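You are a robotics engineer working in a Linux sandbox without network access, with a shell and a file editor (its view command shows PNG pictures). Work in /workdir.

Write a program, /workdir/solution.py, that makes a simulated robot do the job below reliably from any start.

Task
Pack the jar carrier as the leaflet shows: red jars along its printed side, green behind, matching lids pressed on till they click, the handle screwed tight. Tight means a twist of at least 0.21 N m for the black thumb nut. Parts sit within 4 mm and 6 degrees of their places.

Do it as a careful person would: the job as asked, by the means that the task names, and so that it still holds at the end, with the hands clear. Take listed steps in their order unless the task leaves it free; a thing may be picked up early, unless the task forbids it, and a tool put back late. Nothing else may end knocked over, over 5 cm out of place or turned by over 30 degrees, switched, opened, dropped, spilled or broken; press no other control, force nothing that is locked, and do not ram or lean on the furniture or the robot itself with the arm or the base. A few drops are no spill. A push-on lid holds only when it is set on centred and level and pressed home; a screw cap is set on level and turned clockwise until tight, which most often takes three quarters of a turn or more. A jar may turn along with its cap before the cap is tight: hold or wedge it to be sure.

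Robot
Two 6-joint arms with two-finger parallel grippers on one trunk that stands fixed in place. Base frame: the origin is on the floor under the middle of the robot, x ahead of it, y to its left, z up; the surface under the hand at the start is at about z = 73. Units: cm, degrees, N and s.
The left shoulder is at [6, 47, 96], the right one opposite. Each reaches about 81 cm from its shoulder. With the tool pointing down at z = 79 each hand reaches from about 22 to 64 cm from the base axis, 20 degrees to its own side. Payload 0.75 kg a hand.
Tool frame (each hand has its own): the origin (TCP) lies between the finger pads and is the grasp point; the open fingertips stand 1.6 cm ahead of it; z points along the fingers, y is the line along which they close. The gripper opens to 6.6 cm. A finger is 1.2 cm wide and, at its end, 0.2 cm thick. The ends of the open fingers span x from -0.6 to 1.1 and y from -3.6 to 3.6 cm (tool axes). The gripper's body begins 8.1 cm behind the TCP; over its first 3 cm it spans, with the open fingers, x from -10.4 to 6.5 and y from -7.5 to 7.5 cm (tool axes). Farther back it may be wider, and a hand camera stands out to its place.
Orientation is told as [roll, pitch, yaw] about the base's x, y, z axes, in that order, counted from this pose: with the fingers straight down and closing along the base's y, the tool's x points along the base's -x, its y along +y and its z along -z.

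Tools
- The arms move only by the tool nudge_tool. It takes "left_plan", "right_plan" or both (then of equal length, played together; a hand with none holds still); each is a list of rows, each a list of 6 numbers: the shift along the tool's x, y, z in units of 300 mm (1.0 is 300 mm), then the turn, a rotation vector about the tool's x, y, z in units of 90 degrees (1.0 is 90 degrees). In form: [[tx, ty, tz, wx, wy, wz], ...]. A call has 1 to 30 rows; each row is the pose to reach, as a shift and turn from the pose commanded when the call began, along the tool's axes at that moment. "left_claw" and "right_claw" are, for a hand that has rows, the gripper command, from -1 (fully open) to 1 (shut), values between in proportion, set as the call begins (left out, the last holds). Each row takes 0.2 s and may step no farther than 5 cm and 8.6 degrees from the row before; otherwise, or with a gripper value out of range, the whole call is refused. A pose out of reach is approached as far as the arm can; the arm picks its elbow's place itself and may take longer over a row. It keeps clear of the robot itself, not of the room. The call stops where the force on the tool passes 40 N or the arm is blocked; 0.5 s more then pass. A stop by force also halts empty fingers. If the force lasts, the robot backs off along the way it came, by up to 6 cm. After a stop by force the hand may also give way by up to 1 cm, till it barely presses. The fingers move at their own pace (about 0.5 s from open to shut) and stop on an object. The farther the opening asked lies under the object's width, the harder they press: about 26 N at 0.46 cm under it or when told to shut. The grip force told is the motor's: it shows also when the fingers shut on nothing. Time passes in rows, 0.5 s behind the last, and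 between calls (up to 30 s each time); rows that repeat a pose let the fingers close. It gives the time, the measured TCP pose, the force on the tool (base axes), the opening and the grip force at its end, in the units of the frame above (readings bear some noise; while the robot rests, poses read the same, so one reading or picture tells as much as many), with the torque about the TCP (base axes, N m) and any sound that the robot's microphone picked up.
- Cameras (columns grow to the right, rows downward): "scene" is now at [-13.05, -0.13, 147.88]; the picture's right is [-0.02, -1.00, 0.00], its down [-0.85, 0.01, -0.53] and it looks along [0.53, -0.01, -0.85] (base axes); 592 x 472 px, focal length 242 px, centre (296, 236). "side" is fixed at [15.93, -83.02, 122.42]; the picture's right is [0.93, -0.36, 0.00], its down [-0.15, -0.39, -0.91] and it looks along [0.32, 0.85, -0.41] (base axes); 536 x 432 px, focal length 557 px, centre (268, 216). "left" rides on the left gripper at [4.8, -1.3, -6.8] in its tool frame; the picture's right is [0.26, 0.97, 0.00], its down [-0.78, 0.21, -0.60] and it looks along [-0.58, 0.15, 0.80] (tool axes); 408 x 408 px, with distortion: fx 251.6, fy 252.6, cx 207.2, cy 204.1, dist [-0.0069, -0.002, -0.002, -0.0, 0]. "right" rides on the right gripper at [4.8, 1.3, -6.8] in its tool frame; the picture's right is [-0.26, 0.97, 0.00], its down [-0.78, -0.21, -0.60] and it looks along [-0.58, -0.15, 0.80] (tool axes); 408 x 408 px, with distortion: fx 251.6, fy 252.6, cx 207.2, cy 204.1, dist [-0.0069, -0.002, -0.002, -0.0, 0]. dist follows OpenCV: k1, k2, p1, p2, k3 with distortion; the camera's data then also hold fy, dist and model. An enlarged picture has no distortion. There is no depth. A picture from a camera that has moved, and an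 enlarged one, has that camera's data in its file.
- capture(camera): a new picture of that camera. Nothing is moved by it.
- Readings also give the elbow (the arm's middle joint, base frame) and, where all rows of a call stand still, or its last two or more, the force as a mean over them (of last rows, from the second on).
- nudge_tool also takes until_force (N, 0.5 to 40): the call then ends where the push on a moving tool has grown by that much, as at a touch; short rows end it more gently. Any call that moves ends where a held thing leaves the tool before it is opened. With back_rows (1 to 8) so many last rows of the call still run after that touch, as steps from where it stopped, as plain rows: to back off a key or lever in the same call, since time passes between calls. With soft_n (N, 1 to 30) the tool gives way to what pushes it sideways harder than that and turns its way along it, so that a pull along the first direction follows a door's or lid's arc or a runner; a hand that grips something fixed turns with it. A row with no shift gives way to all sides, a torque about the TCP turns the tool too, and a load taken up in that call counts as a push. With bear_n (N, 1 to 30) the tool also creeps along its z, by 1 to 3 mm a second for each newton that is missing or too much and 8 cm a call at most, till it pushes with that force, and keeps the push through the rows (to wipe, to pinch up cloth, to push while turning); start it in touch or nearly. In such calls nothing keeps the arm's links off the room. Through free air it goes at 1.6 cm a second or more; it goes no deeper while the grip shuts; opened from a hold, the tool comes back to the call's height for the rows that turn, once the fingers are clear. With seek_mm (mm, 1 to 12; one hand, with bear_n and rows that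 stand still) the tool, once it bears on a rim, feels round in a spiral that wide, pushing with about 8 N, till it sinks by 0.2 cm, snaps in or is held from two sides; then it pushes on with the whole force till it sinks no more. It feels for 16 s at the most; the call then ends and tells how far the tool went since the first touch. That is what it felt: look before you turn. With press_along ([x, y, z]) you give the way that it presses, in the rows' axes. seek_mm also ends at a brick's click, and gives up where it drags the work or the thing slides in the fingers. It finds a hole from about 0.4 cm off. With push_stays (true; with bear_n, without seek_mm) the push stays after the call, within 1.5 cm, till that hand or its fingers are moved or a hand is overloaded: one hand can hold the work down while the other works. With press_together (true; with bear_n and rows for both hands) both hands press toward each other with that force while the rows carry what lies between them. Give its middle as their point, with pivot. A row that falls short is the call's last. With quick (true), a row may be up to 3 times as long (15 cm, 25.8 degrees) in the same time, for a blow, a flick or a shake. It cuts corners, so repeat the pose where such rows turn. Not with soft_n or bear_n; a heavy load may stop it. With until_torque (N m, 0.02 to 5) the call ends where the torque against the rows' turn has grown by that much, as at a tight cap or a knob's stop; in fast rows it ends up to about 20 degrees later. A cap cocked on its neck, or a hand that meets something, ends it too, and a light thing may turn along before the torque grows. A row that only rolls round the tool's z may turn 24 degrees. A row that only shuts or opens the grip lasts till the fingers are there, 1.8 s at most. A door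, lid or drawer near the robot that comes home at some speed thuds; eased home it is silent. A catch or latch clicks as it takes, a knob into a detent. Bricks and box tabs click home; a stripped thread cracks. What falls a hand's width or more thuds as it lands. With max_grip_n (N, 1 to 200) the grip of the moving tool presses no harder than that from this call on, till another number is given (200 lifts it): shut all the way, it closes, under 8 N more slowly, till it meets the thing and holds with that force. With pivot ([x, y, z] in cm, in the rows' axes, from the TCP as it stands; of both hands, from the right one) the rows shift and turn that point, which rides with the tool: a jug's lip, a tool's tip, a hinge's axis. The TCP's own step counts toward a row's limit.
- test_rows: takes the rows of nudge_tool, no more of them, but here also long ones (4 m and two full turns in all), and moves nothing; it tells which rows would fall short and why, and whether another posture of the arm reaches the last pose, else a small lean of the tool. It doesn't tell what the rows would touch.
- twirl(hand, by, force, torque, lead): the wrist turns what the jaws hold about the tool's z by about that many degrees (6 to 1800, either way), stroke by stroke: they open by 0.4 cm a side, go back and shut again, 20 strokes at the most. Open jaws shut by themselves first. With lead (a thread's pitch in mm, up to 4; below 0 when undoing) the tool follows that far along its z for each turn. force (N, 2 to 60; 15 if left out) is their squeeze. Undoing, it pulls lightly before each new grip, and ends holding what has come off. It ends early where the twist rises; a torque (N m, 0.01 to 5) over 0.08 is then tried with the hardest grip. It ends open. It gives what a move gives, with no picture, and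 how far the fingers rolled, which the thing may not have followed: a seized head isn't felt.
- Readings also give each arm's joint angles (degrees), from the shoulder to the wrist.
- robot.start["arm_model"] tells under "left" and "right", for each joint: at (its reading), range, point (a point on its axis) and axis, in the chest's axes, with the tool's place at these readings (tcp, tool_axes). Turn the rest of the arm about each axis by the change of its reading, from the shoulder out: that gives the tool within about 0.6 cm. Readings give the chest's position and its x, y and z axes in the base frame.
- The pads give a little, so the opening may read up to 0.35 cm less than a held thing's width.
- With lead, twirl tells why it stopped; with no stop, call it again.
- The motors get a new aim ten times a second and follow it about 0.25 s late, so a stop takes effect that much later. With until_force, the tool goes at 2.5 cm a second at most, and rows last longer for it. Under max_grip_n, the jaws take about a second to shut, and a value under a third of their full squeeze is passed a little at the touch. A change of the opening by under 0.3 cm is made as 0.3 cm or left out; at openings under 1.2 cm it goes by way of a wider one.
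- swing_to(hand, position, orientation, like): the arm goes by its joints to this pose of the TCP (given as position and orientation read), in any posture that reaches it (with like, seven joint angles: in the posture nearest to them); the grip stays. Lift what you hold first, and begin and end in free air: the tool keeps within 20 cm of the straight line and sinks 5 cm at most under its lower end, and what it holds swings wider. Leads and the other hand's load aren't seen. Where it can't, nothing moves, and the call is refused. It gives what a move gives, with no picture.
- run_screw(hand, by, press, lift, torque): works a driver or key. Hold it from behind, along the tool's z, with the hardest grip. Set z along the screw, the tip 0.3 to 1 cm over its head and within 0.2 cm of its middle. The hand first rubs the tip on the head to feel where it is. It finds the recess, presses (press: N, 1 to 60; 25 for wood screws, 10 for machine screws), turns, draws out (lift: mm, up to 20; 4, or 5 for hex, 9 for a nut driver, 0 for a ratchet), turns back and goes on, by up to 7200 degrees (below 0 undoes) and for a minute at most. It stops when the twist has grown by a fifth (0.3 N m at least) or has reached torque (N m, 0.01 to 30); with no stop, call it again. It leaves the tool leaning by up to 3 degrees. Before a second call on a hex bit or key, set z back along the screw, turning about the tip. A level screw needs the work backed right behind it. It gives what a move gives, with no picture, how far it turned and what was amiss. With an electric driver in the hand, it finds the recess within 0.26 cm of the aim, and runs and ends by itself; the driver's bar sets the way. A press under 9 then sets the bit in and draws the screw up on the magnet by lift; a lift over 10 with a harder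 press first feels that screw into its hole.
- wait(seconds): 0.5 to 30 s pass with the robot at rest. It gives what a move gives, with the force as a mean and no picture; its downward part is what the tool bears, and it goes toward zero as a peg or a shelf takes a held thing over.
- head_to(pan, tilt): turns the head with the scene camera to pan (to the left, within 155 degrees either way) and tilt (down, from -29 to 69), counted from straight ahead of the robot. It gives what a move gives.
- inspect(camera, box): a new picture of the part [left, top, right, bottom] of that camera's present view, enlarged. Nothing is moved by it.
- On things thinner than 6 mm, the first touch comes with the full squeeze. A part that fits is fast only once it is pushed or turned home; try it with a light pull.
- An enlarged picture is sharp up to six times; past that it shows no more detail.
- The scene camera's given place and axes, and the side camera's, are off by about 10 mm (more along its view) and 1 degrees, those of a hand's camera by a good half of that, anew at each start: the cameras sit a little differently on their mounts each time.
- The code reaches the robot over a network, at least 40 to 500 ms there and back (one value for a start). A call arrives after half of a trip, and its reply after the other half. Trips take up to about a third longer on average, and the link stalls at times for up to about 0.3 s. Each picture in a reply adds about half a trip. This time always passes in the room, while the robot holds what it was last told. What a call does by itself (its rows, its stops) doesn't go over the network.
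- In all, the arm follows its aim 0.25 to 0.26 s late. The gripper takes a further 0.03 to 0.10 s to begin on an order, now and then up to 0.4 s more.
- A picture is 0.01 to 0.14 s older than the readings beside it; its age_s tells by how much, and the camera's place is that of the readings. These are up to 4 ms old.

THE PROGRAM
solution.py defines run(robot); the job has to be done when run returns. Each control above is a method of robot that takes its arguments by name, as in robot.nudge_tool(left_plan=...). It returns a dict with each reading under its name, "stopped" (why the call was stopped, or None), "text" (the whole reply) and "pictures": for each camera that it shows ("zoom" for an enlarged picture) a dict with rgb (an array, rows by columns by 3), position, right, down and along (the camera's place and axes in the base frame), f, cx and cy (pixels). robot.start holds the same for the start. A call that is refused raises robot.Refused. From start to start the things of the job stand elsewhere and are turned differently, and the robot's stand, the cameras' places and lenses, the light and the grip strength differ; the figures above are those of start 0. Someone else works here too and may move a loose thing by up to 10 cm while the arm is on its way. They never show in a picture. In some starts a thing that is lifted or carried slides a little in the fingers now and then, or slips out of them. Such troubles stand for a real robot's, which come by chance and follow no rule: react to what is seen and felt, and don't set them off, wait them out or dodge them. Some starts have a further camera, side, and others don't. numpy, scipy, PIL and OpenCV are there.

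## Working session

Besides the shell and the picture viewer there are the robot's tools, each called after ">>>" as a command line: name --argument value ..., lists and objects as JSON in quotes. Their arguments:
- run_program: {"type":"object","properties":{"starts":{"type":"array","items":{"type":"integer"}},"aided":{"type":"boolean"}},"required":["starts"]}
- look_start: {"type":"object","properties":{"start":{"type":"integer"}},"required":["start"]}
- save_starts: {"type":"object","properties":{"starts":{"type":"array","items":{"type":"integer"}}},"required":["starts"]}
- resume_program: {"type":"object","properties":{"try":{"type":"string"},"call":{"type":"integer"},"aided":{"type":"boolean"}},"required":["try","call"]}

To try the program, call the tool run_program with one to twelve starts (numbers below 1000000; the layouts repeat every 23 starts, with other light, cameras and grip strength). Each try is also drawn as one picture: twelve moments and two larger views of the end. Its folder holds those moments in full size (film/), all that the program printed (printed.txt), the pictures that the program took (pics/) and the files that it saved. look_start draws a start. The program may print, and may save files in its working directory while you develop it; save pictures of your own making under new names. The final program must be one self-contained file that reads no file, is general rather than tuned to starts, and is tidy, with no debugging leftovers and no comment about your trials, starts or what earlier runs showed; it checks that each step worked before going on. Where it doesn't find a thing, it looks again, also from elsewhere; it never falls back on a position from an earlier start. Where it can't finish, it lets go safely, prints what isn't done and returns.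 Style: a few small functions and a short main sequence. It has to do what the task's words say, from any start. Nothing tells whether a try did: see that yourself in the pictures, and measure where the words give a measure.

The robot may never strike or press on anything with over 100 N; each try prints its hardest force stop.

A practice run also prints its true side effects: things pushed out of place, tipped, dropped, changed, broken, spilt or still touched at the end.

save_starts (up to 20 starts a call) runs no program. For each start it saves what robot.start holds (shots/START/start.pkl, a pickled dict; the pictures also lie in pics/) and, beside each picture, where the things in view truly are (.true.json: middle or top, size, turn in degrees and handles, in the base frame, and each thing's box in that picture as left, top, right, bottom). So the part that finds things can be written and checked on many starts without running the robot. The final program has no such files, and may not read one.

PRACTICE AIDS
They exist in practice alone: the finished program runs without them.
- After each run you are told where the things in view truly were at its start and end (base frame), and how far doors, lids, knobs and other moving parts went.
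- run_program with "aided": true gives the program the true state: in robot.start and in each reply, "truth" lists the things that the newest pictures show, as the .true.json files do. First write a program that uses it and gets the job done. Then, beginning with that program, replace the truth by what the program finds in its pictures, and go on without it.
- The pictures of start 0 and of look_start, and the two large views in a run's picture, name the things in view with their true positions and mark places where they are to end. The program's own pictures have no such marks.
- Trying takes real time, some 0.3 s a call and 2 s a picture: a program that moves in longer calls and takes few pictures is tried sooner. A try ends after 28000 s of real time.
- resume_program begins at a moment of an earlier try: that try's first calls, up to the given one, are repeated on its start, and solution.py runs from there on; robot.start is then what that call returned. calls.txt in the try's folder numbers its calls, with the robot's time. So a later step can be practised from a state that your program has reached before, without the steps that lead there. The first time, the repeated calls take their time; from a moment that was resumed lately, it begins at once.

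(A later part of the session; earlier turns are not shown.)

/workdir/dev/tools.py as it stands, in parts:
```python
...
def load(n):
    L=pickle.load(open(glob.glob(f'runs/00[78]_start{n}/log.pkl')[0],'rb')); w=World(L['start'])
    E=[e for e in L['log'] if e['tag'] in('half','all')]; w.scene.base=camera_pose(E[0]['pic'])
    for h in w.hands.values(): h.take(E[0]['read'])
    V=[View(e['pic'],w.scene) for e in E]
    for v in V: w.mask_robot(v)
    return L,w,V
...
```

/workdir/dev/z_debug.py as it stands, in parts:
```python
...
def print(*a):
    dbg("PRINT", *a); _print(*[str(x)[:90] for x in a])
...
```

```bash
cd /workdir && head -c 29000 src/g_job.py
```

```text
# ---------------------------------------------------------------- the job

HALVES, WHOLE = ((30, 76, -4, 44), (30, 76, -44, 4)), (30, 76, -44, 44)
LOOKOUTS = [(hand, pinch(x, y * side, TABLE + 22, -30 * side, 25)) for x, y in ((56, 22), (50, 6)) for hand, side in SIDE.items()]
ENTRIES = {"long divider": POST_TOP - FLOOR, "short divider": WALL_TOP - FLOOR, "jar": WALL_TOP - FLOOR,
           "lid": 1.2, "handle": STUD_TOP - POST_TOP, "nut": STUD_TOP - HANDLE_TOP}
THREAD, PITCH, NUT_GRASP = 0.8, 0.125, 2.2
TIGHT, WRIST_FRICTION = 0.21, 0.09
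ON_STUD = spread((0.04, 0.04, 0.08), (0.3, 0.3, 0))


class Packer:
    def __init__(self, robot):
        self.robot, self.world = robot, World(robot.start)
        self.planner = Planner(self.world)
        self.arms = {name: Arm(robot, hand) for name, hand in self.world.hands.items()}
        self.homes, self.dropped = {}, []

    # ---- looking

    def scene_view(self, area):
        corners = box_corners(area[:2], area[2:], (TABLE, TABLE + 9))
        pixels = self.overview.project(corners).clip(0, self.overview.free.shape[::-1])
        box = [int(value) for value in (*pixels.min(0), *pixels.max(0))]
        view = View(self.robot.inspect(camera="scene", box=box)["pictures"]["zoom"], self.world.scene)
        self.world.mask_robot(view)
        return view

    def hand_view(self, arm):
        view = arm.hand.view(self.robot.capture(camera=arm.name)["pictures"][arm.name])
        self.world.mask_robot(view)
        return view

    def table_views(self):
        return [self.scene_view(area) for area in HALVES], self.scene_view(WHOLE)

    def first_look(self):
        self.robot.head_to(pan=0, tilt=48)
        for arm in self.arms.values():
            arm.swing_to_park()
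        picture = self.robot.capture(camera="scene")["pictures"]["scene"]
        self.world.scene.put(camera_pose(picture), SCENE_DOUBT)
        self.overview = View(picture, self.world.scene)
        halves, whole = self.table_views()
        self.world.level_camera(halves)
        self.world.survey(halves, whole)
        for arm in self.arms.values():
            view = arm.hand.view(self.robot.capture(camera=arm.name)["pictures"][arm.name])
            arm.hand.calibrate_mount([view, View(self.robot.start["pictures"][arm.name], arm.hand.camera)])
            self.world.mask_robot(view)
            self.world.track([view], [])
        self.world.map_ground(whole)
        self.world.find_front(whole)
        self.search()

    def search(self):
        """Looks with the hands' cameras for whatever the head's does not show."""
        for hand, pose in LOOKOUTS:
            if self.world.lacking():
                self.travel(self.arms[hand], pose)
                view = self.hand_view(self.arms[hand])
                self.world.track([view], [])
                self.world.survey([view], view)

    def look(self, arm, things, scene=False):
        """Fits the belief to the hand's picture, and to one from the head if asked. Gives the supports."""
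        for thing in things:
            thing.loosen()
        support = {}
        if scene:
            x, y = arm.pose[:2, 3]
            support = self.world.track([self.scene_view((x - 14, x + 14, y - 17, y + 17))], things)
        doubtful = [thing for thing in things if support.get(thing, 0) < 0.8 and (thing.shape.round or not thing.holder)]
        for thing, value in self.world.track([self.hand_view(arm)], doubtful).items():
            support[thing] = max(value, support.get(thing, 0))
        return support

    def find_things(self, step):
        """Checks where everything is, and searches for what is gone, from the head and then from the hands."""
        world = self.world
        halves, whole = self.table_views()
        world.review(halves)
        world.survey(halves, whole)
        for thing in (thing for thing in self.dropped if thing.lost):
            world.retrieve(halves, thing, [self.homes[thing], self.seat_of(step)])
        self.dropped = [thing for thing in self.dropped if thing.lost]
        world.map_ground(whole)
        self.search()

    # ---- moving an arm about

    def travel(self, arm, pose, opening=None):
        self.park(self.arms[OTHER[arm.name]])
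        self.go(arm, pose, opening)

    def go(self, arm, pose, opening=None):
        width = max(arm.hand.width, opening or 0)
        arm.move(*self.planner.route(arm.name, arm.pose, pose, width, arm.load, 2.5 if arm.load else 4.0), opening=opening)

    def park(self, arm):
        if not arm.parked:
            self.go(arm, tool_at(*PARKS[arm.name]))
            arm.parked = True
        if arm.adrift:
            arm.swing_to_park()

    def hover(self, arm, target, things, tolerance, lever=3.0, scene=False):
        """Brings the tool onto the pose that `target` gives, as exactly as the pictures tell."""
        for _ in range(4):
            arm.lower(target())
            self.look(arm, things, scene)
            if arm.miss(target(), lever) < tolerance:
                break
            if arm.miss(target(), lever) > 1.6:
                raise Trouble(f"the {things[0]} has shifted")

    # ---- taking and letting go

    def approach(self, arm, thing, plan):
        """Brings the open fingers round a thing."""
        grasp = inv(thing.pose) @ plan.source @ plan.grasp.tool
        clear = (WALL_TOP if thing.kind == "carrier" else thing.shape.height) - grasp[2, 3] + TIP
        before = thing.pose

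        def target(height):
            return within_reach(arm.name, shift(0, 0, height) @ thing.pose @ grasp)

        self.travel(arm, target(clear + 2.0), min(6.6, plan.grasp.width + 1.4))
        if self.look(arm, [thing], scene=True).get(thing, 0) < 0.55 or norm((thing.pose - before)[:3, 3]) > 1.2:
            raise Trouble(f"the {thing} is not where it was")
        self.hover(arm, lambda: target(clear + 0.4), [thing], 0.18)
        arm.lower(target(0), free=False)
        return grasp

    def pick(self, arm, thing, plan):
        grasp = self.approach(arm, thing, plan)
        x, _, z, _, pitch, _ = untwist(inv(arm.pose) @ thing.pose @ grasp)
        arm.grip(0)
        if not arm.holds(thing.kind):
            raise Trouble(f"the fingers did not close on the {thing}")
        self.homes[thing] = thing.parent, thing.pose
        thing.hold(arm.hand, twist((x, 0, z, 0, pitch, 0)) @ inv(plan.grasp.tool))
        arm.load = thing

    def withdraw(self, arm, top):
        """Opens the fingers a little and draws them up, to above that height."""
        arm.load = None
        arm.grip(min(6.6, arm.hand.width + 1.0))
        arm.through(shift(0, 0, np.clip(top + TIP + 1.5 - arm.pose[2, 3], 1, 5.5)) @ arm.pose, step=0.8)

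    def release(self, arm, parent):
        thing = arm.load
        thing.set_down(parent)
        self.withdraw(arm, thing.pose[2, 3] + thing.shape.height)
        if self.look(arm, [thing], scene=True).get(thing, 1) < 0.5:
            raise Trouble(f"the {thing} did not stay where it was put")

    # ---- putting things down

    def tool_for(self, arm, goal, height=0.0):
        """The tool's pose that puts the load so high over the goal."""
        return within_reach(arm.name, shift(0, 0, height) @ goal @ inv(arm.load.local))

    def stance(self, arm, goal):
        """The goal, turned the way round in which the load is best put there as it is held now."""
        grasp = Grasp(inv(arm.load.local), arm.hand.width + 0.15, 0)
        (cost,), (pose,) = self.planner.stance_costs(arm.name, arm.load, goal, [grasp], 0.8, slack=0.3)
        if cost >= NEVER:
            raise Trouble(f"the {arm.load} can't be put down as it is held")
        return pose

    def sink(self, arm, pose, tolerance, forces=(4, 8)):
        """Pushes harder and harder till the tool is about down at the pose. Tells how far above it stays."""
        last = 0
        for force in forces:
            if arm.pose[2, 3] - pose[2, 3] < tolerance:
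                break
            arm.press(pose, force, last)
            last = force
        return arm.pose[2, 3] - pose[2, 3]

    def put_on_table(self, arm, goal):
        self.travel(arm, self.tool_for(arm, self.stance(arm, goal), 2.0))
        self.look(arm, [arm.load], scene=True)
        pose = self.tool_for(arm, self.stance(arm, goal))
        arm.lower(pose, free=False)
        self.sink(arm, pose, 0.05, (3,))
        self.release(arm, None)

    def bring(self, arm, base, place):
        """Holds the load over its place on the base. Gives that place, turned as the load is to go in."""
        thing = arm.load
        for _ in range(3):
            held, goal = thing.local, self.stance(arm, base.pose @ place)
            turned = inv(base.pose) @ goal
            self.travel(arm, self.tool_for(arm, goal, ENTRIES[thing.kind] + 2.5))
            if self.look(arm, [thing, base], scene=True).get(base, 1) < 0.5:
                raise Trouble(f"the {base} is not where it was")
            if norm(untwist(inv(held) @ thing.local) * (1, 1, 1, 8, 8, 0)) < 0.5:
                break
        return turned

    def tip_in(self, arm, place, rim):
        """Brings a divider past a rim one end after the other, each held off from its side."""
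        thing, carrier = arm.load, self.world.carrier
        slant = np.degrees(0.62 / thing.shape.radius)

        def target(along, height, angle):
            return self.tool_for(arm, carrier.pose @ place @ shift(0, along, rim + height) @ turn("x", angle))

        self.hover(arm, lambda: target(0.15, 1.15, slant), [thing, carrier], 0.18, 6.0, scene=True)
        arm.through(target(0.2, 0, slant), target(-0.2, -0.1, slant), target(-0.2, -0.8, 0), step=0.3, free=False)
        self.sink(arm, target(-0.2, -0.8, 0), 0.4)
        self.look(arm, [thing], scene=True)
        if apply(inv(carrier.pose @ place) @ thing.pose, thing.shape.corners[::2])[:, 2].max() > rim - 0.15:
            raise Trouble(f"the {thing} caught on a rim")

    def seat(self, arm, base, place):
        pose = self.tool_for(arm, base.pose @ place)
        arm.through(pose, step=0.4, free=False)
        if self.sink(arm, pose, 0.05, (3, 6, 10)) > 0.4:
            raise Trouble(f"the {arm.load} did not go home")
        arm.press(arm.pose, 1.5, 1.5)

    def centre(self, arm, place, jar=None):
        """Shifts the load where it stands till it is at its place. A lid takes its jar along."""
        thing, carrier = arm.load, self.world.carrier
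        for _ in range(3):
            if jar:
                jar.put(standing(*thing.pose[:2, 3], 0, jar.pose[2, 3]), jar.play(), carrier)
            self.look(arm, [thing])
            goal = min(stances(thing.kind, carrier.pose @ place), key=lambda pose: norm(pose - thing.pose))
            if arm.miss(self.tool_for(arm, goal), 0 if thing.shape.round else 5) < 0.18:
                break
            arm.through(self.tool_for(arm, goal, 0.3), self.tool_for(arm, goal), step=0.2, free=False)

    def fit_divider(self, arm, base, place):
        for rim in (POST_TOP, WALL_TOP) if arm.load.kind == "long divider" else (WALL_TOP,):
            self.tip_in(arm, place, rim - FLOOR)
        self.seat(arm, base, place)

    def fit_jar(self, arm, base, place):
        self.hover(arm, lambda: self.tool_for(arm, base.pose @ place, ENTRIES["jar"] + 0.5), [arm.load, base], 0.2)
        self.seat(arm, base, place)

    def fit_lid(self, arm, jar, place):
        self.hover(arm, lambda: self.tool_for(arm, jar.pose @ place, ENTRIES["lid"] + 0.5), [arm.load, jar], 0.15)
        pose, last, arm.heard = self.tool_for(arm, jar.pose @ place), 0, ""
        arm.through(shift(0, 0, 0.6) @ pose, step=0.3, free=False)
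        for force in (5, 16, 21, 26, 32):
            arm.press(pose, force, last)
            last = force
            if arm.heard:
                break
        arm.press(arm.pose, 1.0, last)
        if not arm.heard:
            raise Trouble(f"the {arm.load} did not click")

    def threaded(self, arm, place):
        """How far the studs stand in the held handle's holes, by what the pictures show."""
        self.look(arm, [arm.load, self.world.carrier], scene=True)
        holes = apply(inv(self.world.carrier.pose) @ arm.load.pose, [(0, y, 0) for y in (-STUD_Y, STUD_Y)])
        return STUD_TOP - holes[:, 2]

    def fit_handle(self, arm, base, place):
        def target(height):
            return self.tool_for(arm, base.pose @ place, ENTRIES["handle"] + height)

        self.hover(arm, lambda: target(0.6), [arm.load, base], 0.12, STUD_Y, scene=True)
        arm.lower(target(0), free=False)
        for radius in (0, 0.3, 0.55):
            if radius:
                arm.rub(target(0), 5, radius)
            arm.press(target(0), 6, 5 if radius else 0)
            if self.threaded(arm, place).min() > 0.25:
                return self.seat(arm, base, place)
        raise Trouble("the handle did not find the studs")

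    def fit_nut(self, arm, base, place):
        """Slides a nut down its stud to where the thread begins."""
        def target(height):
            return self.tool_for(arm, base.pose @ place, height)

        self.hover(arm, lambda: target(ENTRIES["nut"] + 0.6), [arm.load, base], 0.12, scene=True)
        arm.lower(target(ENTRIES["nut"] - 0.3), free=False)
        for radius in (0, 0.35):
            if radius:
                arm.rub(target(ENTRIES["nut"]), 4, radius)
            arm.through(target(THREAD - 0.1), step=0.25, free=False)
            if self.sink(arm, target(THREAD), 0.15, (4,)) < 0.35:
                return arm.press(arm.pose, 1.5, 1.5)
        raise Trouble("the nut did not find its stud")

    def over_nut(self, arm, nut, step, twisted, height=0.0):
        """The upright tool on the stud's axis, so high over its grip on the nut and so far turned from the arm."""
        tool = standing(*(self.world.carrier.pose @ step.place)[:2, 3], 0, nut.pose[2, 3] + NUT_GRASP + height)
        return tool @ turn("z", heading_of(arm.name, tool @ DOWN)[0] + twisted) @ DOWN

    def tighten(self, nut, step):
        """Turns a nut that sits on its stud, stroke by stroke, till it is tight."""
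        arm, carrier = self.arms[step.hand], self.world.carrier
        self.travel(arm, self.over_nut(arm, nut, step, 0, 2.5), WIDTHS["nut"] + 1.0)
        for _ in range(12):
            arm.roll(-WRIST_TURN - arm.hand.angles[5])
            twisted = heading_of(arm.name, arm.pose)[1]
            nut.put(raised(carrier.pose @ step.place, nut.pose[2, 3]), ON_STUD, carrier)
            self.hover(arm, lambda: self.over_nut(arm, nut, step, twisted), [carrier], 0.22)
            arm.grip(0)
            if not arm.holds("nut"):
                raise Trouble("the fingers did not close on the nut")
            height, start = (nut.pose - carrier.pose @ step.place)[2, 3], arm.hand.angles[5]
            if height > THREAD - 0.2:
                arm.press(arm.pose, 3)
            nut.twist = arm.screw(23 if height > 0.24 else 7) - WRIST_FRICTION
            nut.base = shift(0, 0, -min(height, PITCH * (arm.hand.angles[5] - start) / 360)) @ nut.base
            if nut.twist > TIGHT:
                break
            arm.grip(WIDTHS["nut"] + 1.0)
        self.withdraw(arm, nut.pose[2, 3] + nut.shape.height)
        arm.roll(-arm.hand.angles[5])
        self.look(arm, [nut, carrier], scene=True)

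    def insert(self, arm, step):
        """Fits the load at the step's place, with a fresh start if it catches."""
        thing, base = arm.load, self.seat_of(step)[0]
        fit = getattr(self, "fit_" + thing.kind.split()[-1])
        for attempts_left in (2, 1, 0):
            place = self.bring(arm, base, shift(0, 0, LID_SEAT) if thing.kind == "lid" else step.place)
            try:
                return fit(arm, base, place)
            except Trouble as trouble:
                if not attempts_left or not arm.holds(thing.kind):
                    raise
                print(f"Trying again: {trouble}")

    # ---- making room and reach

    def set_aside(self, thing, plan):
        if plan.cost >= NEVER:
            raise Trouble(f"there is no room for the {thing}")
        self.pick(self.arms[plan.hand], thing, plan)
        self.put_on_table(self.arms[plan.hand], plan.goal)

    def own_hand(self, thing):
        """The hand that will pack a loose thing."""
        if thing.kind != "nut":
            return next(step.hand for step in STEPS if step.kind == thing.kind)
        others = [nut.pose[1, 3] for nut in self.world.known("nut") if nut is not thing]
        return "left" if thing.pose[1, 3] > max(others, default=0) else "right"

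    def reaches(self, thing, hand):
        return self.planner.ends(thing, thing.pose, 1.4)[hand][0].min() < 6

    def stray_nuts(self):
        """The nuts that the other hand has to pass on to their own, and can while there is room."""
        return [nut for nut in self.world.known("nut") if not nut.packed and not self.reaches(nut, self.own_hand(nut))
                and self.planner.via_table(nut, None, self.own_hand(nut)).cost < 16]

    def clear_away(self, thing, reserved):
        """Sets a thing down outside the reserved room and near its own hand, helped by the other one if need be."""
        hand = self.own_hand(thing)
        if not self.reaches(thing, hand):
            self.set_aside(thing, self.planner.via_table(thing, None, hand))
        self.set_aside(thing, self.planner.via_table(thing, None, hand, reserved))

    def draw_carrier(self, steps, insist=False):
        """Slides the carrier to where these steps are better reached, after clearing its way."""
        carrier, planner = self.world.carrier, self.planner
        now = NEVER if insist else planner.strain(carrier.pose[None], steps)[0]
        for cost, pose, blockers in itertools.islice(planner.work_poses(steps), 40):
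            if cost > now - 2:
                break
            with supposing(carrier, carrier.pose, blockers):
                movable = planner.direct(carrier, pose).cost < NEVER
            with supposing(carrier, pose, blockers):
                ready = movable and self.next_move(steps[0])[0].cost < 16
            if ready:
                reserved = [(carrier.shape, way) for way in planner.slide([pose])[0]]
                for thing in blockers + [nut for nut in self.stray_nuts() if nut not in blockers]:
                    self.clear_away(thing, reserved)
                return self.pull(pose)

    def pull(self, pose):
        carrier = self.world.carrier
        plan = self.planner.direct(carrier, pose)
        arm = self.arms[plan.hand]
        self.approach(arm, carrier, plan)
        arm.grip(0)
        grasp = inv(carrier.pose) @ arm.pose
        arm.move(sweep(arm.name, arm.pose, pose @ grasp, 0.5), free=False)
        moved = arm.pose @ inv(grasp)
        carrier.put(standing(*moved[:2, 3], yaw_of(moved)), on_table(0.5, 2))
        self.withdraw(arm, arm.pose[2, 3] + 1)
        if self.look(arm, [carrier], scene=True).get(carrier, 0) < 0.5:
            raise Trouble("the carrier did not follow")

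    # ---- the steps

    def occupant(self, kind, place):
        """The thing of a kind that is at a place in the carrier, if one is."""
        goal = self.world.carrier.pose @ place
        return next((thing for thing in self.world.known(kind) if norm((thing.pose - goal)[:3, 3]) < 2.2), None)

    def seat_of(self, step):
        """What a step's thing rests on, and its pose there."""
        jar = step.kind == "lid" and self.occupant("jar", shift(0, 0, -LID_SEAT) @ step.place)
        return (jar, jar.pose @ shift(0, 0, LID_SEAT)) if jar else (self.world.carrier, self.world.carrier.pose @ step.place)

    def loose(self, step):
        placed = [self.occupant(other.kind, other.place) for other in STEPS if other.kind == step.kind]
        things = [t for t in self.world.known(step.kind) if t.colour == step.colour and not (t.packed and t in placed)]
        return [thing for thing in things if self.planner.in_carrier(thing.pose)] or things

    def fault(self, step):
        """How far the step's thing is from its place, as a share of what is allowed."""
        thing = self.world.known("carrier") and self.occupant(step.kind, step.place)
        if not thing or not thing.packed or step.kind == "nut" and thing.twist < TIGHT:
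            return np.inf
        offset = inv(self.world.carrier.pose @ step.place) @ thing.pose
        yaw = 0 if thing.shape.round else (yaw_of(offset) + 90) % 180 - 90
        return max(norm(offset[:3, 3]) / 0.4, np.hypot(tilt_of(offset), yaw) / 6)

    def next_move(self, step):
        return self.planner.onward(self.loose(step), self.world.carrier.pose @ step.place, step.hand)

    def fetch(self, steps):
        """Picks up a thing for the first step, by way of the table if no one grasp serves both ends."""
        for _ in range(4):
            plan, thing, via_table = self.next_move(steps[0])
            if thing is None:
                raise Trouble(f"no loose {steps[0]} is to be seen")
            if plan.cost > 30:
                self.draw_carrier(steps, insist=True)
            elif via_table:
                self.set_aside(thing, plan)
            else:
                self.pick(self.arms[plan.hand], thing, plan)
                return self.arms[plan.hand]
        raise Trouble(f"the {thing} can't be brought to its place")

    def place(self, steps):
        """Brings a thing to the first step's place."""
        step = steps[0]
        arm = self.fetch(steps)
        arm.load.packed = False
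        self.insert(arm, step)
        arm.load.packed = True
        self.settle(arm, step)

    def adjust(self, thing, step):
        """Shifts a thing that sits badly at its place."""
        plan = self.planner.direct(thing, thing.pose)
        if plan.cost >= NEVER:
            raise Trouble(f"the {thing} sits badly and is out of reach")
        self.pick(self.arms[plan.hand], thing, plan)
        self.settle(self.arms[plan.hand], step)

    def settle(self, arm, step):
        base = self.seat_of(step)[0]
        if step.kind in ("short divider", "jar", "lid"):
            self.centre(arm, step.place, base if step.kind == "lid" else None)
        self.release(arm, base)

    def pack(self, steps):
        """Does what the first step still needs."""
        step = steps[0]
        thing = self.occupant(step.kind, step.place)
        if not thing or not thing.packed:
            self.place(steps)
        elif step.kind != "nut":
            self.adjust(thing, step)
        if step.kind == "nut" and self.occupant("nut", step.place):
            self.tighten(self.occupant("nut", step.place), step)

    def put_back(self, arm):
        """Puts a thing that could not be packed back where it was taken."""
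        parent, pose = self.homes[arm.load]
        if parent is None:
            return self.put_on_table(arm, pose)
        place = self.bring(arm, parent, inv(parent.pose) @ pose)
        self.hover(arm, lambda: self.tool_for(arm, parent.pose @ place, 1.5), [arm.load, parent], 0.15, 6.0, scene=True)
        self.seat(arm, parent, place)
        self.release(arm, parent)

    def clear_hands(self):
        """Empties both hands and parks them."""
        for arm in self.arms.values():
            if arm.load and arm.holds(arm.load.kind) and not arm.load.packed:
                with contextlib.suppress(Trouble):
                    self.put_back(arm)
            if arm.load:
                self.dropped.append(arm.load)
                arm.load.lost, arm.load.holder = True, None
            if arm.load or arm.reading("grasp_force") > 3:
                self.withdraw(arm, arm.pose[2, 3])
            self.park(arm)

    def achieve(self, number):
        """Works at a step till the pictures show it done."""
        step = STEPS[number]
        for attempt in range(6):
            try:
                if attempt:
                    self.clear_hands()
                    self.find_things(step)
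                    if self.fault(step) < 0.85:
                        return
                if number in (0, 1, 3) or attempt:
                    self.draw_carrier(STEPS[number:])
                self.pack(STEPS[number:])
                if self.fault(step) < 0.75:
                    return
                raise Trouble(f"the {step} is off its place")
            except Trouble as trouble:
                print(f"Looking again: {trouble}")
        raise Trouble(f"the {step} could not be packed")

    def inspect(self, numbers):
        """Looks at the carrier with the hands out of the way. Gives those of the steps that are not done."""
        self.clear_hands()
        x, y = self.world.carrier.pose[:2, 3]
        packed = [thing for thing in self.world.known() if thing.packed]
        for thing in packed:
            thing.loosen()
        self.world.track([self.scene_view((x - 10, x + 16, y - 16, y + 16))], packed)
        return [number for number in numbers if self.fault(STEPS[number]) > 0.9]


def run(robot):
    packer = Packer(robot)
    try:
        packer.first_look()
        for stage in STAGES:
            for number in stage:
                packer.achieve(number)
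            for number in packer.inspect(stage):
                packer.achieve(number)
        undone = packer.inspect(range(len(STEPS)))
    except Trouble as trouble:
        print(f"Giving up: {trouble}")
        with contextlib.suppress(Trouble):
            packer.clear_hands()
        undone = [number for number, step in enumerate(STEPS) if packer.fault(step) > 0.9]
    print("Not done: " + ", ".join(str(STEPS[number]) for number in undone) if undone else "The carrier is packed.")
```

```bash
cd /workdir && tail -c +29001 src/g_job.py; cat dev/z_debug.py dev/build.sh dev/tools.py dev/errs.py dev/smoke.py
```

```text
# ================= debug hooks (dev only)
import os, pickle, time, traceback
np.set_printoptions(suppress=True, linewidth=200, precision=2)
DBG = dict(n=0, calls=0, truth=None, t=0.0, pics=True, packer=None)
_print = print
LOGF = open("log.txt", "w")
def dbg(*a):
    _print(f"{DBG['calls']:4d} {DBG['t']:6.1f}", *a, file=LOGF, flush=True)
class Spy:
    def __init__(s, robot): s.r = robot; s.start = robot.start; s.Refused = robot.Refused
    def __getattr__(s, name):
        def call(**k):
            r = getattr(s.r, name)(**k); DBG["calls"] += 1
            if name in ("capture", "inspect"): DBG["pic"] = DBG.get("pic", -1) + 1; list(r["pictures"].values())[0]["n"] = DBG["pic"]
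            if "truth" in r: DBG["truth"] = r["truth"]
            if "time" in r: DBG["t"] = r["time"]
            if name not in ("capture", "inspect"):
                extra = [l for l in r["text"].split("\n") if l.strip() and not l.startswith(("left_", "right_", "time", "chest", "head pan", "truth", "left joints", "right joints"))]
                if extra: dbg("   TEXT", name, " | ".join(extra)[:600])
            return r
        return call
def overlay(view, w, scale=2):
    im = cv2.resize(view.rgb, None, fx=scale, fy=scale, interpolation=cv2.INTER_CUBIC)
    for s in w.sights(view):
        for p in view.project(apply(s.node.pose, s.edges[:, :3])):
            cv2.circle(im, tuple(np.round(((p + .5) * scale - .5) * 16).astype(int).tolist()), 12, (255, 0, 255) if s.node.holder else (0, 255, 255), -1, cv2.LINE_AA, 4)
    return im
def fmt(pose):
    v = untwist(pose); return f"[{v[0]:.2f} {v[1]:.2f} {v[2]:.2f} | {np.degrees(v[3]):.1f} {np.degrees(v[4]):.1f} {np.degrees(v[5]):.1f}]"
def wrap(cls, name, after=None, before=None):
    if not hasattr(cls, name): return
    old = getattr(cls, name)
    def new(self, *a, **k):
        st = before(self, *a, **k) if before else None
        r = old(self, *a, **k)
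        if after: after(self, r, st, *a, **k)
        return r
    setattr(cls, name, new)
wrap(View, "__init__", lambda v, r, st, picture, camera: setattr(v, "n", picture.get("n")))
def _track_b(w, views, things): return [(t, t.pose, inv(views[0].camera.pose) @ t.pose) for t in things], views[0].camera.pose
def _track_a(w, r, st, views, things):
    DBG["n"] += 1; v = views[0]; cam = "scene" if v.camera is w.scene else [h.name for h in w.hands.values() if h.camera is v.camera][0]
    s = "; ".join(f"{t} {r.get(t, -1):.2f} d{v.camera.pose[:3, :3] @ ((inv(v.camera.pose) @ t.pose)[:3, 3] - rel[:3, 3])}" + (f" tilt {tilt_of(t.pose):.1f}" if t.holder else "") for t, p, rel in st[0][:3])
    low = [f"{t}:{x:.2f}" for t, x in r.items() if x < 0.5]
    dbg(f"  look#{DBG['n']} {cam} mean {np.mean(list(r.values()) or [0]):.2f} n{len(r)}", s, "LOW" if low else "", *low)
    if DBG["pics"]:
        cv2.imwrite(f"o{DBG['n']:03d}_{cam}.jpg", overlay(v, w)[..., ::-1], [1, 85])
        pickle.dump(dict(cam=v.camera.pose, f=v.f, centre=v.centre, things=[(t.kind, t.pose, bool(t.holder)) for t in w.known()], call=DBG["calls"], pic=v.n, tools={n: (h.tool.pose, h.width) for n, h in w.hands.items()}), open(f"o{DBG['n']:03d}_{cam}.pkl", "wb"))
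wrap(World, "track", _track_a, _track_b)
def _move_a(arm, r, st, *legs, **k):
    tgt = legs[-1][-1]
    dbg(f" move {arm.name[0]} {[len(l) for l in legs]} to {tgt[:3, 3]} lean {180 - tilt_of(tgt):.0f} err {arm.pose[:3, 3] - tgt[:3, 3]} {np.degrees(norm(untwist(inv(tgt) @ arm.pose)[3:])):.1f} dq {arm.hand.angles - arm.hand.angles_for(tgt)} F {arm.reading('contact_force')} w {arm.hand.width}")
wrap(Arm, "move", _move_a)
MOVES = open("moves.pkl", "wb")
def _send_a(arm, r, st, commands, *a, **k):
    pickle.dump(dict(hand=arm.name, qc=joints_for(arm.name, arm.command), q=arm.hand.angles, q0=st, drag=arm.drag, load=arm.load.kind if arm.load else None, by=traceback.extract_stack()[-3].name, n=len(commands), call=DBG["calls"], F=arm.reading("contact_force"), T=arm.reading("wrist_torque"), qr=arm.reading("joint angles"), bias=arm.bias.copy(), stop=r, z=arm.pose[2, 3]), MOVES); MOVES.flush()
wrap(Arm, "send", _send_a, lambda arm, *a, **k: arm.hand.angles.copy())
wrap(Arm, "press", lambda arm, r, st, tgt, force, *a: dbg(f" press {arm.name[0]} {force} err {arm.pose[:3, 3] - tgt[:3, 3]} {np.degrees(norm(untwist(inv(tgt) @ arm.pose)[3:])):.1f} dq {arm.hand.angles - arm.hand.angles_for(tgt)} F {arm.reading('contact_force')} T {arm.reading('wrist_torque')} w {arm.hand.width}"))
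wrap(Arm, "grip", lambda arm, r, st, *a, **k: dbg(f" grip {arm.name[0]} {a} w {arm.hand.width} f {arm.reading('grasp_force')} F {arm.reading('contact_force')}"))
wrap(Packer, "pick", None, lambda p, arm, thing, plan: dbg(f"PICK {thing} {arm.name} at {thing.pose[:2, 3]} cost {plan.cost:.1f} lean {180 - tilt_of(plan.grasp.tool):.0f} tcp {plan.grasp.tool[:3, 3]}"))
for _n in ("pull", "put_on_table", "bring", "seat", "release", "set_aside", "clear_hands", "find_things", "put_back", "fit_lid", "fit_handle", "fit_nut", "tip_in", "centre"):
    wrap(Packer, _n, None, lambda p, *a, _n=_n, **k: dbg(_n.upper(), *[x[:3, 3] if isinstance(x, np.ndarray) else x for x in a if isinstance(x, (np.ndarray, Thing))]))
def _thr(p, r, st, arm, place):
    c = p.world.carrier; dbg("  THREADED", r, "ends", apply(inv(c.pose) @ arm.load.pose, [(0, y, 0) for y in (-STUD_Y, STUD_Y)]).ravel())
wrap(Packer, "threaded", _thr)
wrap(Arm, "rub", lambda arm, r, st, tgt, *a: dbg(f" rub {a} err {arm.pose[:3, 3] - tgt[:3, 3]} F {arm.reading('contact_force')}"))
wrap(Arm, "roll", lambda arm, r, st, *a, **k: dbg(f" roll {np.round(a, 1)} {r} j6 {arm.hand.angles[5]:.1f} z {arm.pose[2, 3] - TABLE:.2f} F {arm.reading('contact_force')} T {arm.reading('wrist_torque')} w {arm.hand.width}"))
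wrap(Packer, "over_nut", lambda p, r, st, arm, nut, *a: DBG.update(nut=nut))
wrap(Arm, "screw", lambda arm, r, st, *a: dbg(f" SCREW {a} twist {r} nut z {DBG['nut'].pose[2, 3] - TABLE:.2f}"))
wrap(Packer, "inspect", lambda p, r, st, *a: dbg("INSPECT", r, np.array([p.fault(s) for s in STEPS])))
def truth_report(p):
    T = DBG["truth"]
    if not T: return
    T = [t for t in T if "centre" in t]
    c = [t for t in T if t["name"] == "jar carrier"]
    if not c: return
    C = standing(*c[0]["centre"][:2], c[0]["yaw"] + 90); dbg("   TRUE carrier", c[0]["centre"], c[0]["yaw"] + 90, "believed", p.world.carrier.pose[:2, 3], round(yaw_of(p.world.carrier.pose), 1))
    for t in T:
        q = apply(inv(C), np.array(t["centre"]))
        if t is not c[0] and abs(q[0]) < 8 and abs(q[1]) < 12: dbg("   TRUE", t["name"], q, "yaw", t["yaw"] - c[0]["yaw"], "tilt", t["tilt"], t["foot_top_z"])
def _pack_b(p, k):
    step = STEPS[k]; dbg(f"STEP {k} {step.colour} {step.kind}")
    state = dict(world=p.world, overview=p.overview, arms={n: {k: v for k, v in vars(a).items() if k != "robot"} for n, a in p.arms.items()}, calls=DBG["calls"], other={k: v for k, v in vars(p).items() if k not in ("robot", "world", "planner", "arms", "overview")})
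    class P(pickle.Pickler):
        def persistent_id(s, o):
            if isinstance(o, type) and o.__name__ in globals() and globals()[o.__name__] is o and o.__module__ == World.__module__: return ("cls", o.__name__)
            if isinstance(o, Shape): return ("shape", [k for k, v in SHAPES.items() if v is o][0])
    P(open(f"state{k}.pkl", "wb")).dump(state)
    if k >= STOP: raise SystemError("STOP")
wrap(Packer, "achieve", lambda p, r, st, k: (k in (2, 8, 14, 17) and truth_report(p), dbg("   FAULTS", np.array([p.fault(s) for s in STEPS[:k + 1]]))), _pack_b)
def print(*a):
    dbg("PRINT", *a); _print(*[str(x)[:90] for x in a])
wrap(World, "survey", lambda w, r, st, *a, **k: dbg("SURVEY lacking", w.lacking()))
def load_state(p, path):
    class U(pickle.Unpickler):
        def persistent_load(s, i): return globals()[i[1]] if i[0] == "cls" else SHAPES[i[1]]
    st = U(open(path, "rb")).load(); p.world = st["world"]; p.overview = st["overview"]; p.planner = Planner(p.world); DBG["calls"] = st["calls"]; vars(p).update(st["other"])
    for n, a in p.arms.items(): vars(a).update(st["arms"][n])
_run = run
def run(robot):
    t0 = time.time()
    try:
        if RESUME:
            p = Packer.__new__(Packer); p.robot = Spy(robot); p.arms = {n: Arm.__new__(Arm) for n in SIDE}
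            for a in p.arms.values(): a.robot = p.robot
            load_state(p, RESUME[0]); resumed(p, RESUME[1])
        else:
            globals()["STEPS_"] = STEPS; _run(Spy(robot))
    except Exception:
        dbg(' / '.join(l.strip() for l in traceback.format_exc().split(chr(10)) if 'in new' not in l and 'r = old' not in l and '~~' not in l and '^^' not in l)[-700:]); print(traceback.format_exc().strip().split(chr(10))[-1][-200:])
    print("calls", DBG["calls"], "sim", DBG["t"], "real", round(time.time() - t0))
def resumed(p, k):
    for t in p.world.things: vars(t).setdefault("twist", 0.0)
    for a in p.arms.values(): vars(a).setdefault("adrift", False)
    for stage in STAGES:
        for number in stage:
            if number >= k: p.achieve(number)
        if stage[-1] >= k:
            for number in p.inspect(stage): p.achieve(number)
#!/bin/bash
# build.sh [final] | build.sh [RESUME-path step [stop [extra file]]]
cd /workdir
if [ "$1" = final ]; then cat src/[a-y]_*.py > solution.py; else
 { cat src/[a-y]_*.py; if [ -n "$1" ] && [ "$1" != - ]; then echo "RESUME=('/workdir/runs/$1/state$2.pkl',$2)"; else echo "RESUME=None"; fi; echo "STOP=${3:-99}"; cat dev/z_debug.py; [ -n "$4" ] && cat $4; } > solution.py; fi
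python3 -m py_compile solution.py && wc -l solution.py
exec(open('dev/lib.py').read())
def overlay(view,w,scale=1):
    im=cv2.resize(view.rgb,None,fx=scale,fy=scale,interpolation=cv2.INTER_CUBIC); im[~cv2.resize(view.free.astype(np.uint8),None,fx=scale,fy=scale).astype(bool)]//=2
    for s in w.sights(view):
        for p in view.project(apply(s.node.pose,s.edges[:,:3])): cv2.circle(im,tuple(np.round(((p+.5)*scale-.5)*16).astype(int)),10,(0,255,255),-1,cv2.LINE_AA,4)
    return im
def errs(w,truth):
    T=np.array([t['centre'][:2] for t in truth]); K=[t['name'].split()[-1] for t in truth]
    P=np.array([t.pose[:2,3] for t in w.known()]); N=np.array([t.kind.split()[-1] for t in w.known()])
    off=np.zeros(2); c=K.index('carrier'); off=w.carrier.pose[:2,3]-T[c]
    I=[np.argmin(norm(P-t-off,axis=1)+100*(N!=k)) for t,k in zip(T,K)]
    D=P[I]-T; A=P[I]-P[I].mean(0); B=T-T.mean(0); a=np.arctan2((B[:,0]*A[:,1]-B[:,1]*A[:,0]).sum(),(A*B).sum())
    R=turn('z',np.degrees(a))[:2,:2]; res=A-B@R.T
    col=sum(w.known()[i].colour!={'smooth':'red','crunchy':'green','red':'red','green':'green'}.get(t['name'].split()[0],'') for i,t in zip(I,truth))
    return f"off {D.mean(0).round(1)} rot {np.degrees(a):.1f} worst {norm(res,axis=1).max():.2f} {K[norm(res,axis=1).argmax()]} col {col}"
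def load(n):
    L=pickle.load(open(glob.glob(f'runs/00[78]_start{n}/log.pkl')[0],'rb')); w=World(L['start'])
    E=[e for e in L['log'] if e['tag'] in('half','all')]; w.scene.base=camera_pose(E[0]['pic'])
    for h in w.hands.values(): h.take(E[0]['read'])
    V=[View(e['pic'],w.scene) for e in E]
    for v in V: w.mask_robot(v)
    return L,w,V
import json
class Fixed:
    def __init__(s,pose): s.pose=pose
def logged(run):
    """All looks of a run as (number, name, View, things, tools)."""
    pics=sorted(glob.glob(f'runs/{run}/pics/*.png'),key=lambda f:int(os.path.basename(f).split('_')[0]))
    pics=[p for p in pics if not os.path.basename(p).startswith('000_')]; out=[]
    for f in sorted(glob.glob(f'runs/{run}/o*.pkl')):
        d=pickle.load(open(f,'rb')); k=int(os.path.basename(f)[1:4]); name=f.split('_')[-1][:-4]
        if 'pic' not in d and k<4: continue
        p=pics[d.get('pic',k+2)]; pic=json.load(open(p[:-3]+'json')); pic['rgb']=cv2.imread(p)[...,::-1].copy()
        v=View(pic,Fixed(d['cam'])); v.path=p
        for n,(pose,width) in d['tools'].items():
            hulls=[apply(pose,c) for c in gripper_hulls(n,width)]
            v.free&=~v.cover(hulls[:4] if n==name else hulls,0.15 if n==name else 0.5)
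        out.append((k,name,v,d['things'],d['tools']))
    return out
def fit_dims(looks,kind,make,x0,prior=0.3,windows=(4,3,2,2)):
    """Fits the parameters of a shape to logged looks, with a small free twist per sight."""
    x=np.array(x0,float); w=World.__new__(World)
    for window in windows:
        shape=make(x); H=np.eye(len(x))/prior**2; g=(np.array(x0)-x)/prior**2; n=0; alts=[make(x+0.004*e) for e in np.eye(len(x))]
        for k,name,v,things,tools in looks:
            for i,(kd,pose,held) in enumerate(things):
                if kd!=kind: continue
                others=[(SHAPES[a],b) for j,(a,b,c) in enumerate(things) if j!=i]
                eye=apply(inv(pose),v.camera.pose[:3,3]); E=shape.outline(eye); shown=w.visible(v,apply(pose,E[:,:3]),others+[(shape,pose)])
                A=[a.outline(eye) for a in alts]
                if shown.sum()<25: continue
                s=Sight(v,None,E[shown]); pose=s.refine(pose,spread(0.1,0.5),(3,2))
                if s.support<0.55: continue
                rel=inv(v.camera.pose)@pose; seen,nm=v.trace(rel,E[shown]); px=v.pixels(seen); off,cl=v.nearest_edges(px,nm,window)
                D=[]
                for a in A:
                    if len(a)!=len(E): a=a[np.argmin(norm(E[:,None,:3]-a[None,:,:3],axis=2)+10*(1-np.abs(E[:,3:]@a[:,3:].T)),axis=1)]
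                    D.append(((v.pixels(apply(rel,a[shown,:3]))-px)*nm).sum(1)/0.004)
                D=np.array(D).T; D[np.abs(D)>200]=0
                T=np.array([((v.pixels(apply(rel@twist(1e-4*e),E[shown,:3]))-px)*nm).sum(1)/1e-4 for e in np.eye(6)]).T
                wt=cl/(1+(off/(0.3*window))**2); M=np.c_[D,T]; HH=(M*wt[:,None]).T@M; gg=(M*wt[:,None]).T@off; m=len(x)
                P=inv(HH[m:,m:]+inv(spread(0.1,0.5))); H+=HH[:m,:m]-HH[:m,m:]@P@HH[m:,:m]; g+=gg[:m]-HH[:m,m:]@P@gg[m:]; n+=1
        x=x+np.linalg.solve(H,g)
    return x,np.sqrt(np.diag(inv(H))),n
def state(run,k):
    class U(pickle.Unpickler):
        def persistent_load(s, i): return globals()[i[1]] if i[0] == "cls" else SHAPES[i[1]]
    return U(open(f'runs/{run}/state{k}.pkl', "rb")).load()
import sys,glob,re,numpy as np
for d in sorted(glob.glob(f'runs/{sys.argv[1]}_*')):
    L=open(d+'/log.txt').read().split('\n'); last=[i for i,l in enumerate(L) if 'TRUE carrier [' in l]
    if not last: continue
    out=[]
    for l in L[last[-1]+1:]:
        m=re.search(r'TRUE (.*?) \[(.*?)\]',l)
        if not m: break
        q=np.array(m[2].split(),float)
        if 'jar' in m[1] and 'lid' not in m[1]:
            c=np.array([3.3*np.sign(q[0]),6.6*round(q[1]/6.6)]); out.append((c[0]<0,c[1],np.linalg.norm(q[:2]-c)))
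    f=[l for l in L if 'INSPECT' in l][-1]; f=re.search(r'\] \[(.*)\]',f)[1].split()
    print(d[5:],'true',np.round([o[2] for o in sorted(out)],2),'believed',np.round(np.array(f[3:15],float)*0.4,2).tolist())
# runs solution.py against an ideal mock robot with blind looks; catches plain Python errors
import sys,os,pickle,glob,runpy,numpy as np
from scipy.spatial.transform import Rotation
n=int(sys.argv[1]) if len(sys.argv)>1 else 9; faults=set(map(int,sys.argv[2:]))
L=pickle.load(open(glob.glob(f'/workdir/runs/00[78]_start{n}/log.pkl')[0],'rb'))
os.makedirs('/tmp/smoke',exist_ok=True); os.chdir('/tmp/smoke')
G={'__name__':'sol'}; exec(compile(open('/workdir/solution.py').read(),'solution.py','exec'),G)
E=L['log']; scene=[e for e in E if e['tag'] in('half','all')]; P=[None]
init=G['Packer'].__init__
def _init(s,r): init(s,r); P[0]=s
G['Packer'].__init__=_init
G['Packer'].look=lambda s,arm,things,scene=False:{t:1 for t in things}
def blind(s,step):
    for t in s.dropped: t.lost=False; t.put(s.homes[t][1],t.play(),s.homes[t][0])
    s.dropped=[]
_fault=G['Packer'].fault
G['Packer'].fault=lambda s,step:_fault(s,step)/3
G['Packer'].find_things=blind
def _ins(s,numbers):
    s.clear_hands(); return []
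G['Packer'].inspect=_ins
class R:
    class Refused(Exception): pass
    def __init__(s): s.start=L['start']; s.state={k:v for k,v in scene[0]['read'].items()}; s.k=0; s.cmd={}; s.n=0; s.near={}
    def reply(s,**k):
        s.n+=1; return {**s.state,'stopped':None,'text':'heard: snap\nok','time':float(s.n),**k}
    def head_to(s,**k): return s.reply()
    def wait(s,**k): return s.reply()
    def swing_to(s,hand,position,orientation): s.cmd[hand]=G['tool_at'](position,orientation); return s.reply()
    def capture(s,camera):
        e=scene[2] if camera=='scene' else [e for e in E if e['tag']=='park' and e['cam']==camera][0]; return {'pictures':{camera:dict(e['pic'])},'text':''}
    def inspect(s,camera,box): s.k+=1; return {'pictures':{'zoom':dict(scene[(s.k-1)%3]['pic'])},'text':''}
    def twirl(s,hand,**k): s.state[hand+'_gripper_width']=3.8; return s.reply(text='the twist reached 0.3 N m')
    def nudge_tool(s,**k):
        for h in('left','right'):
            if h+'_plan' not in k: continue
            rows=np.array(k[h+'_plan'])*np.repeat((30,np.pi/2),3); T=[np.eye(4)]+[G['twist'](r) for r in rows]
            for a,b in zip(T,T[1:]):
                d=G['untwist'](np.linalg.inv(a)@b); assert np.linalg.norm(d[:3])<=5 and np.degrees(np.linalg.norm(d[3:]))<=(24 if np.abs(d[:5]).max()<1e-6 else 8.6)
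            s.cmd[h]=s.cmd[h]@T[-1]; q=G['joints_for'](h,s.cmd[h]); q=q+G['sagging'](q)*0.8; pose=G['joint_frames'](h,q)[-1]
            s.state[h+'_position']=pose[:3,3].tolist(); s.state[h+'_orientation']=Rotation.from_matrix((pose@G['DOWN'].T)[:3,:3]).as_euler('xyz',degrees=True).tolist()
            if h+'_claw' in k:
                w=(1-k[h+'_claw'])*3.3
                if w<0.01:
                    t=min([t for t in P[0].world.known() if t.kind in G['WIDTHS']],key=lambda t:np.linalg.norm((t.pose-pose)[:3,3]+(0,0,t.shape.height))); w=G['WIDTHS'][t.kind]-0.12
                s.state[h+'_gripper_width']=w
            if 'until_torque' in k:
                s.strokes=getattr(s,'strokes',0)+1
                if s.strokes%7==0: s.state[h+'_wrist_torque']=[0,0,0.4]; return s.reply(stopped='the torque grew')
            if s.n+1 in faults: s.state[h+'_gripper_width']=0.0; return s.reply(stopped='the held thing left the tool')
        return s.reply()
G['run'](R())
```

```bash
cd /workdir && grep -h "TEXT" runs/020_*/log.txt | sed 's/^ *[0-9]* *[0-9.]* *//' | sed 's/[0-9.]\+/N/g' | sort | uniq -c | sort -rn | head -20 | cut -c1-260; python3 -c "
import json;print(json.load(open('start0/pics/000_side.json')))" | cut -c1-400; ls shots | head -30 | tr '\n' ' '
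```

```text
     66 TEXT nudge_tool stops so far: N, the hardest at N N
     45 TEXT nudge_tool heard: snap
      8 TEXT nudge_tool stopped in row N (left hand): the torque grew by the amount asked; the commanded pose is now the measured one
      7 TEXT nudge_tool stopped in row N (right hand): the torque grew by the amount asked; the commanded pose is now the measured one
      3 TEXT nudge_tool stopped in row N (left hand): the held thing left the tool; the commanded pose is now the measured one
      3 TEXT nudge_tool right hand out of reach, approached as far as the arm can: row N (row N: the arm can't take that pose from this posture; short by N cm and N degrees)
      3 TEXT nudge_tool right hand out of reach, approached as far as the arm can: row N (row N: joint N at its end (N is at the shoulder); short by N cm and N degrees)
      2 TEXT swing_to stops so far: N, the hardest at N N
      2 TEXT nudge_tool stops so far: N, the hardest at N N | stopped in row N (right hand): the force on the tool passed its limit at N N (the readings are from after the stop); the commanded pose is now the measured one
      1 TEXT nudge_tool right hand out of reach, approached as far as the arm can: row N (row N: joint N, N at its end (N is at the shoulder); short by N cm and N degrees) | stops so far: N, the hardest at N N
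{'position': [15.93, -83.02, 122.42], 'right': [0.9342, -0.3569, 0.0], 'down': [-0.1479, -0.3871, -0.9101], 'along': [0.3248, 0.8502, -0.4144], 'f': 556.8, 'cx': 268.0, 'cy': 216.0, 'age_s': 0.114}
0 1 10 11 12 13 14 15 16 17 18 19 2 3 4 5 6 7 8 9 
```

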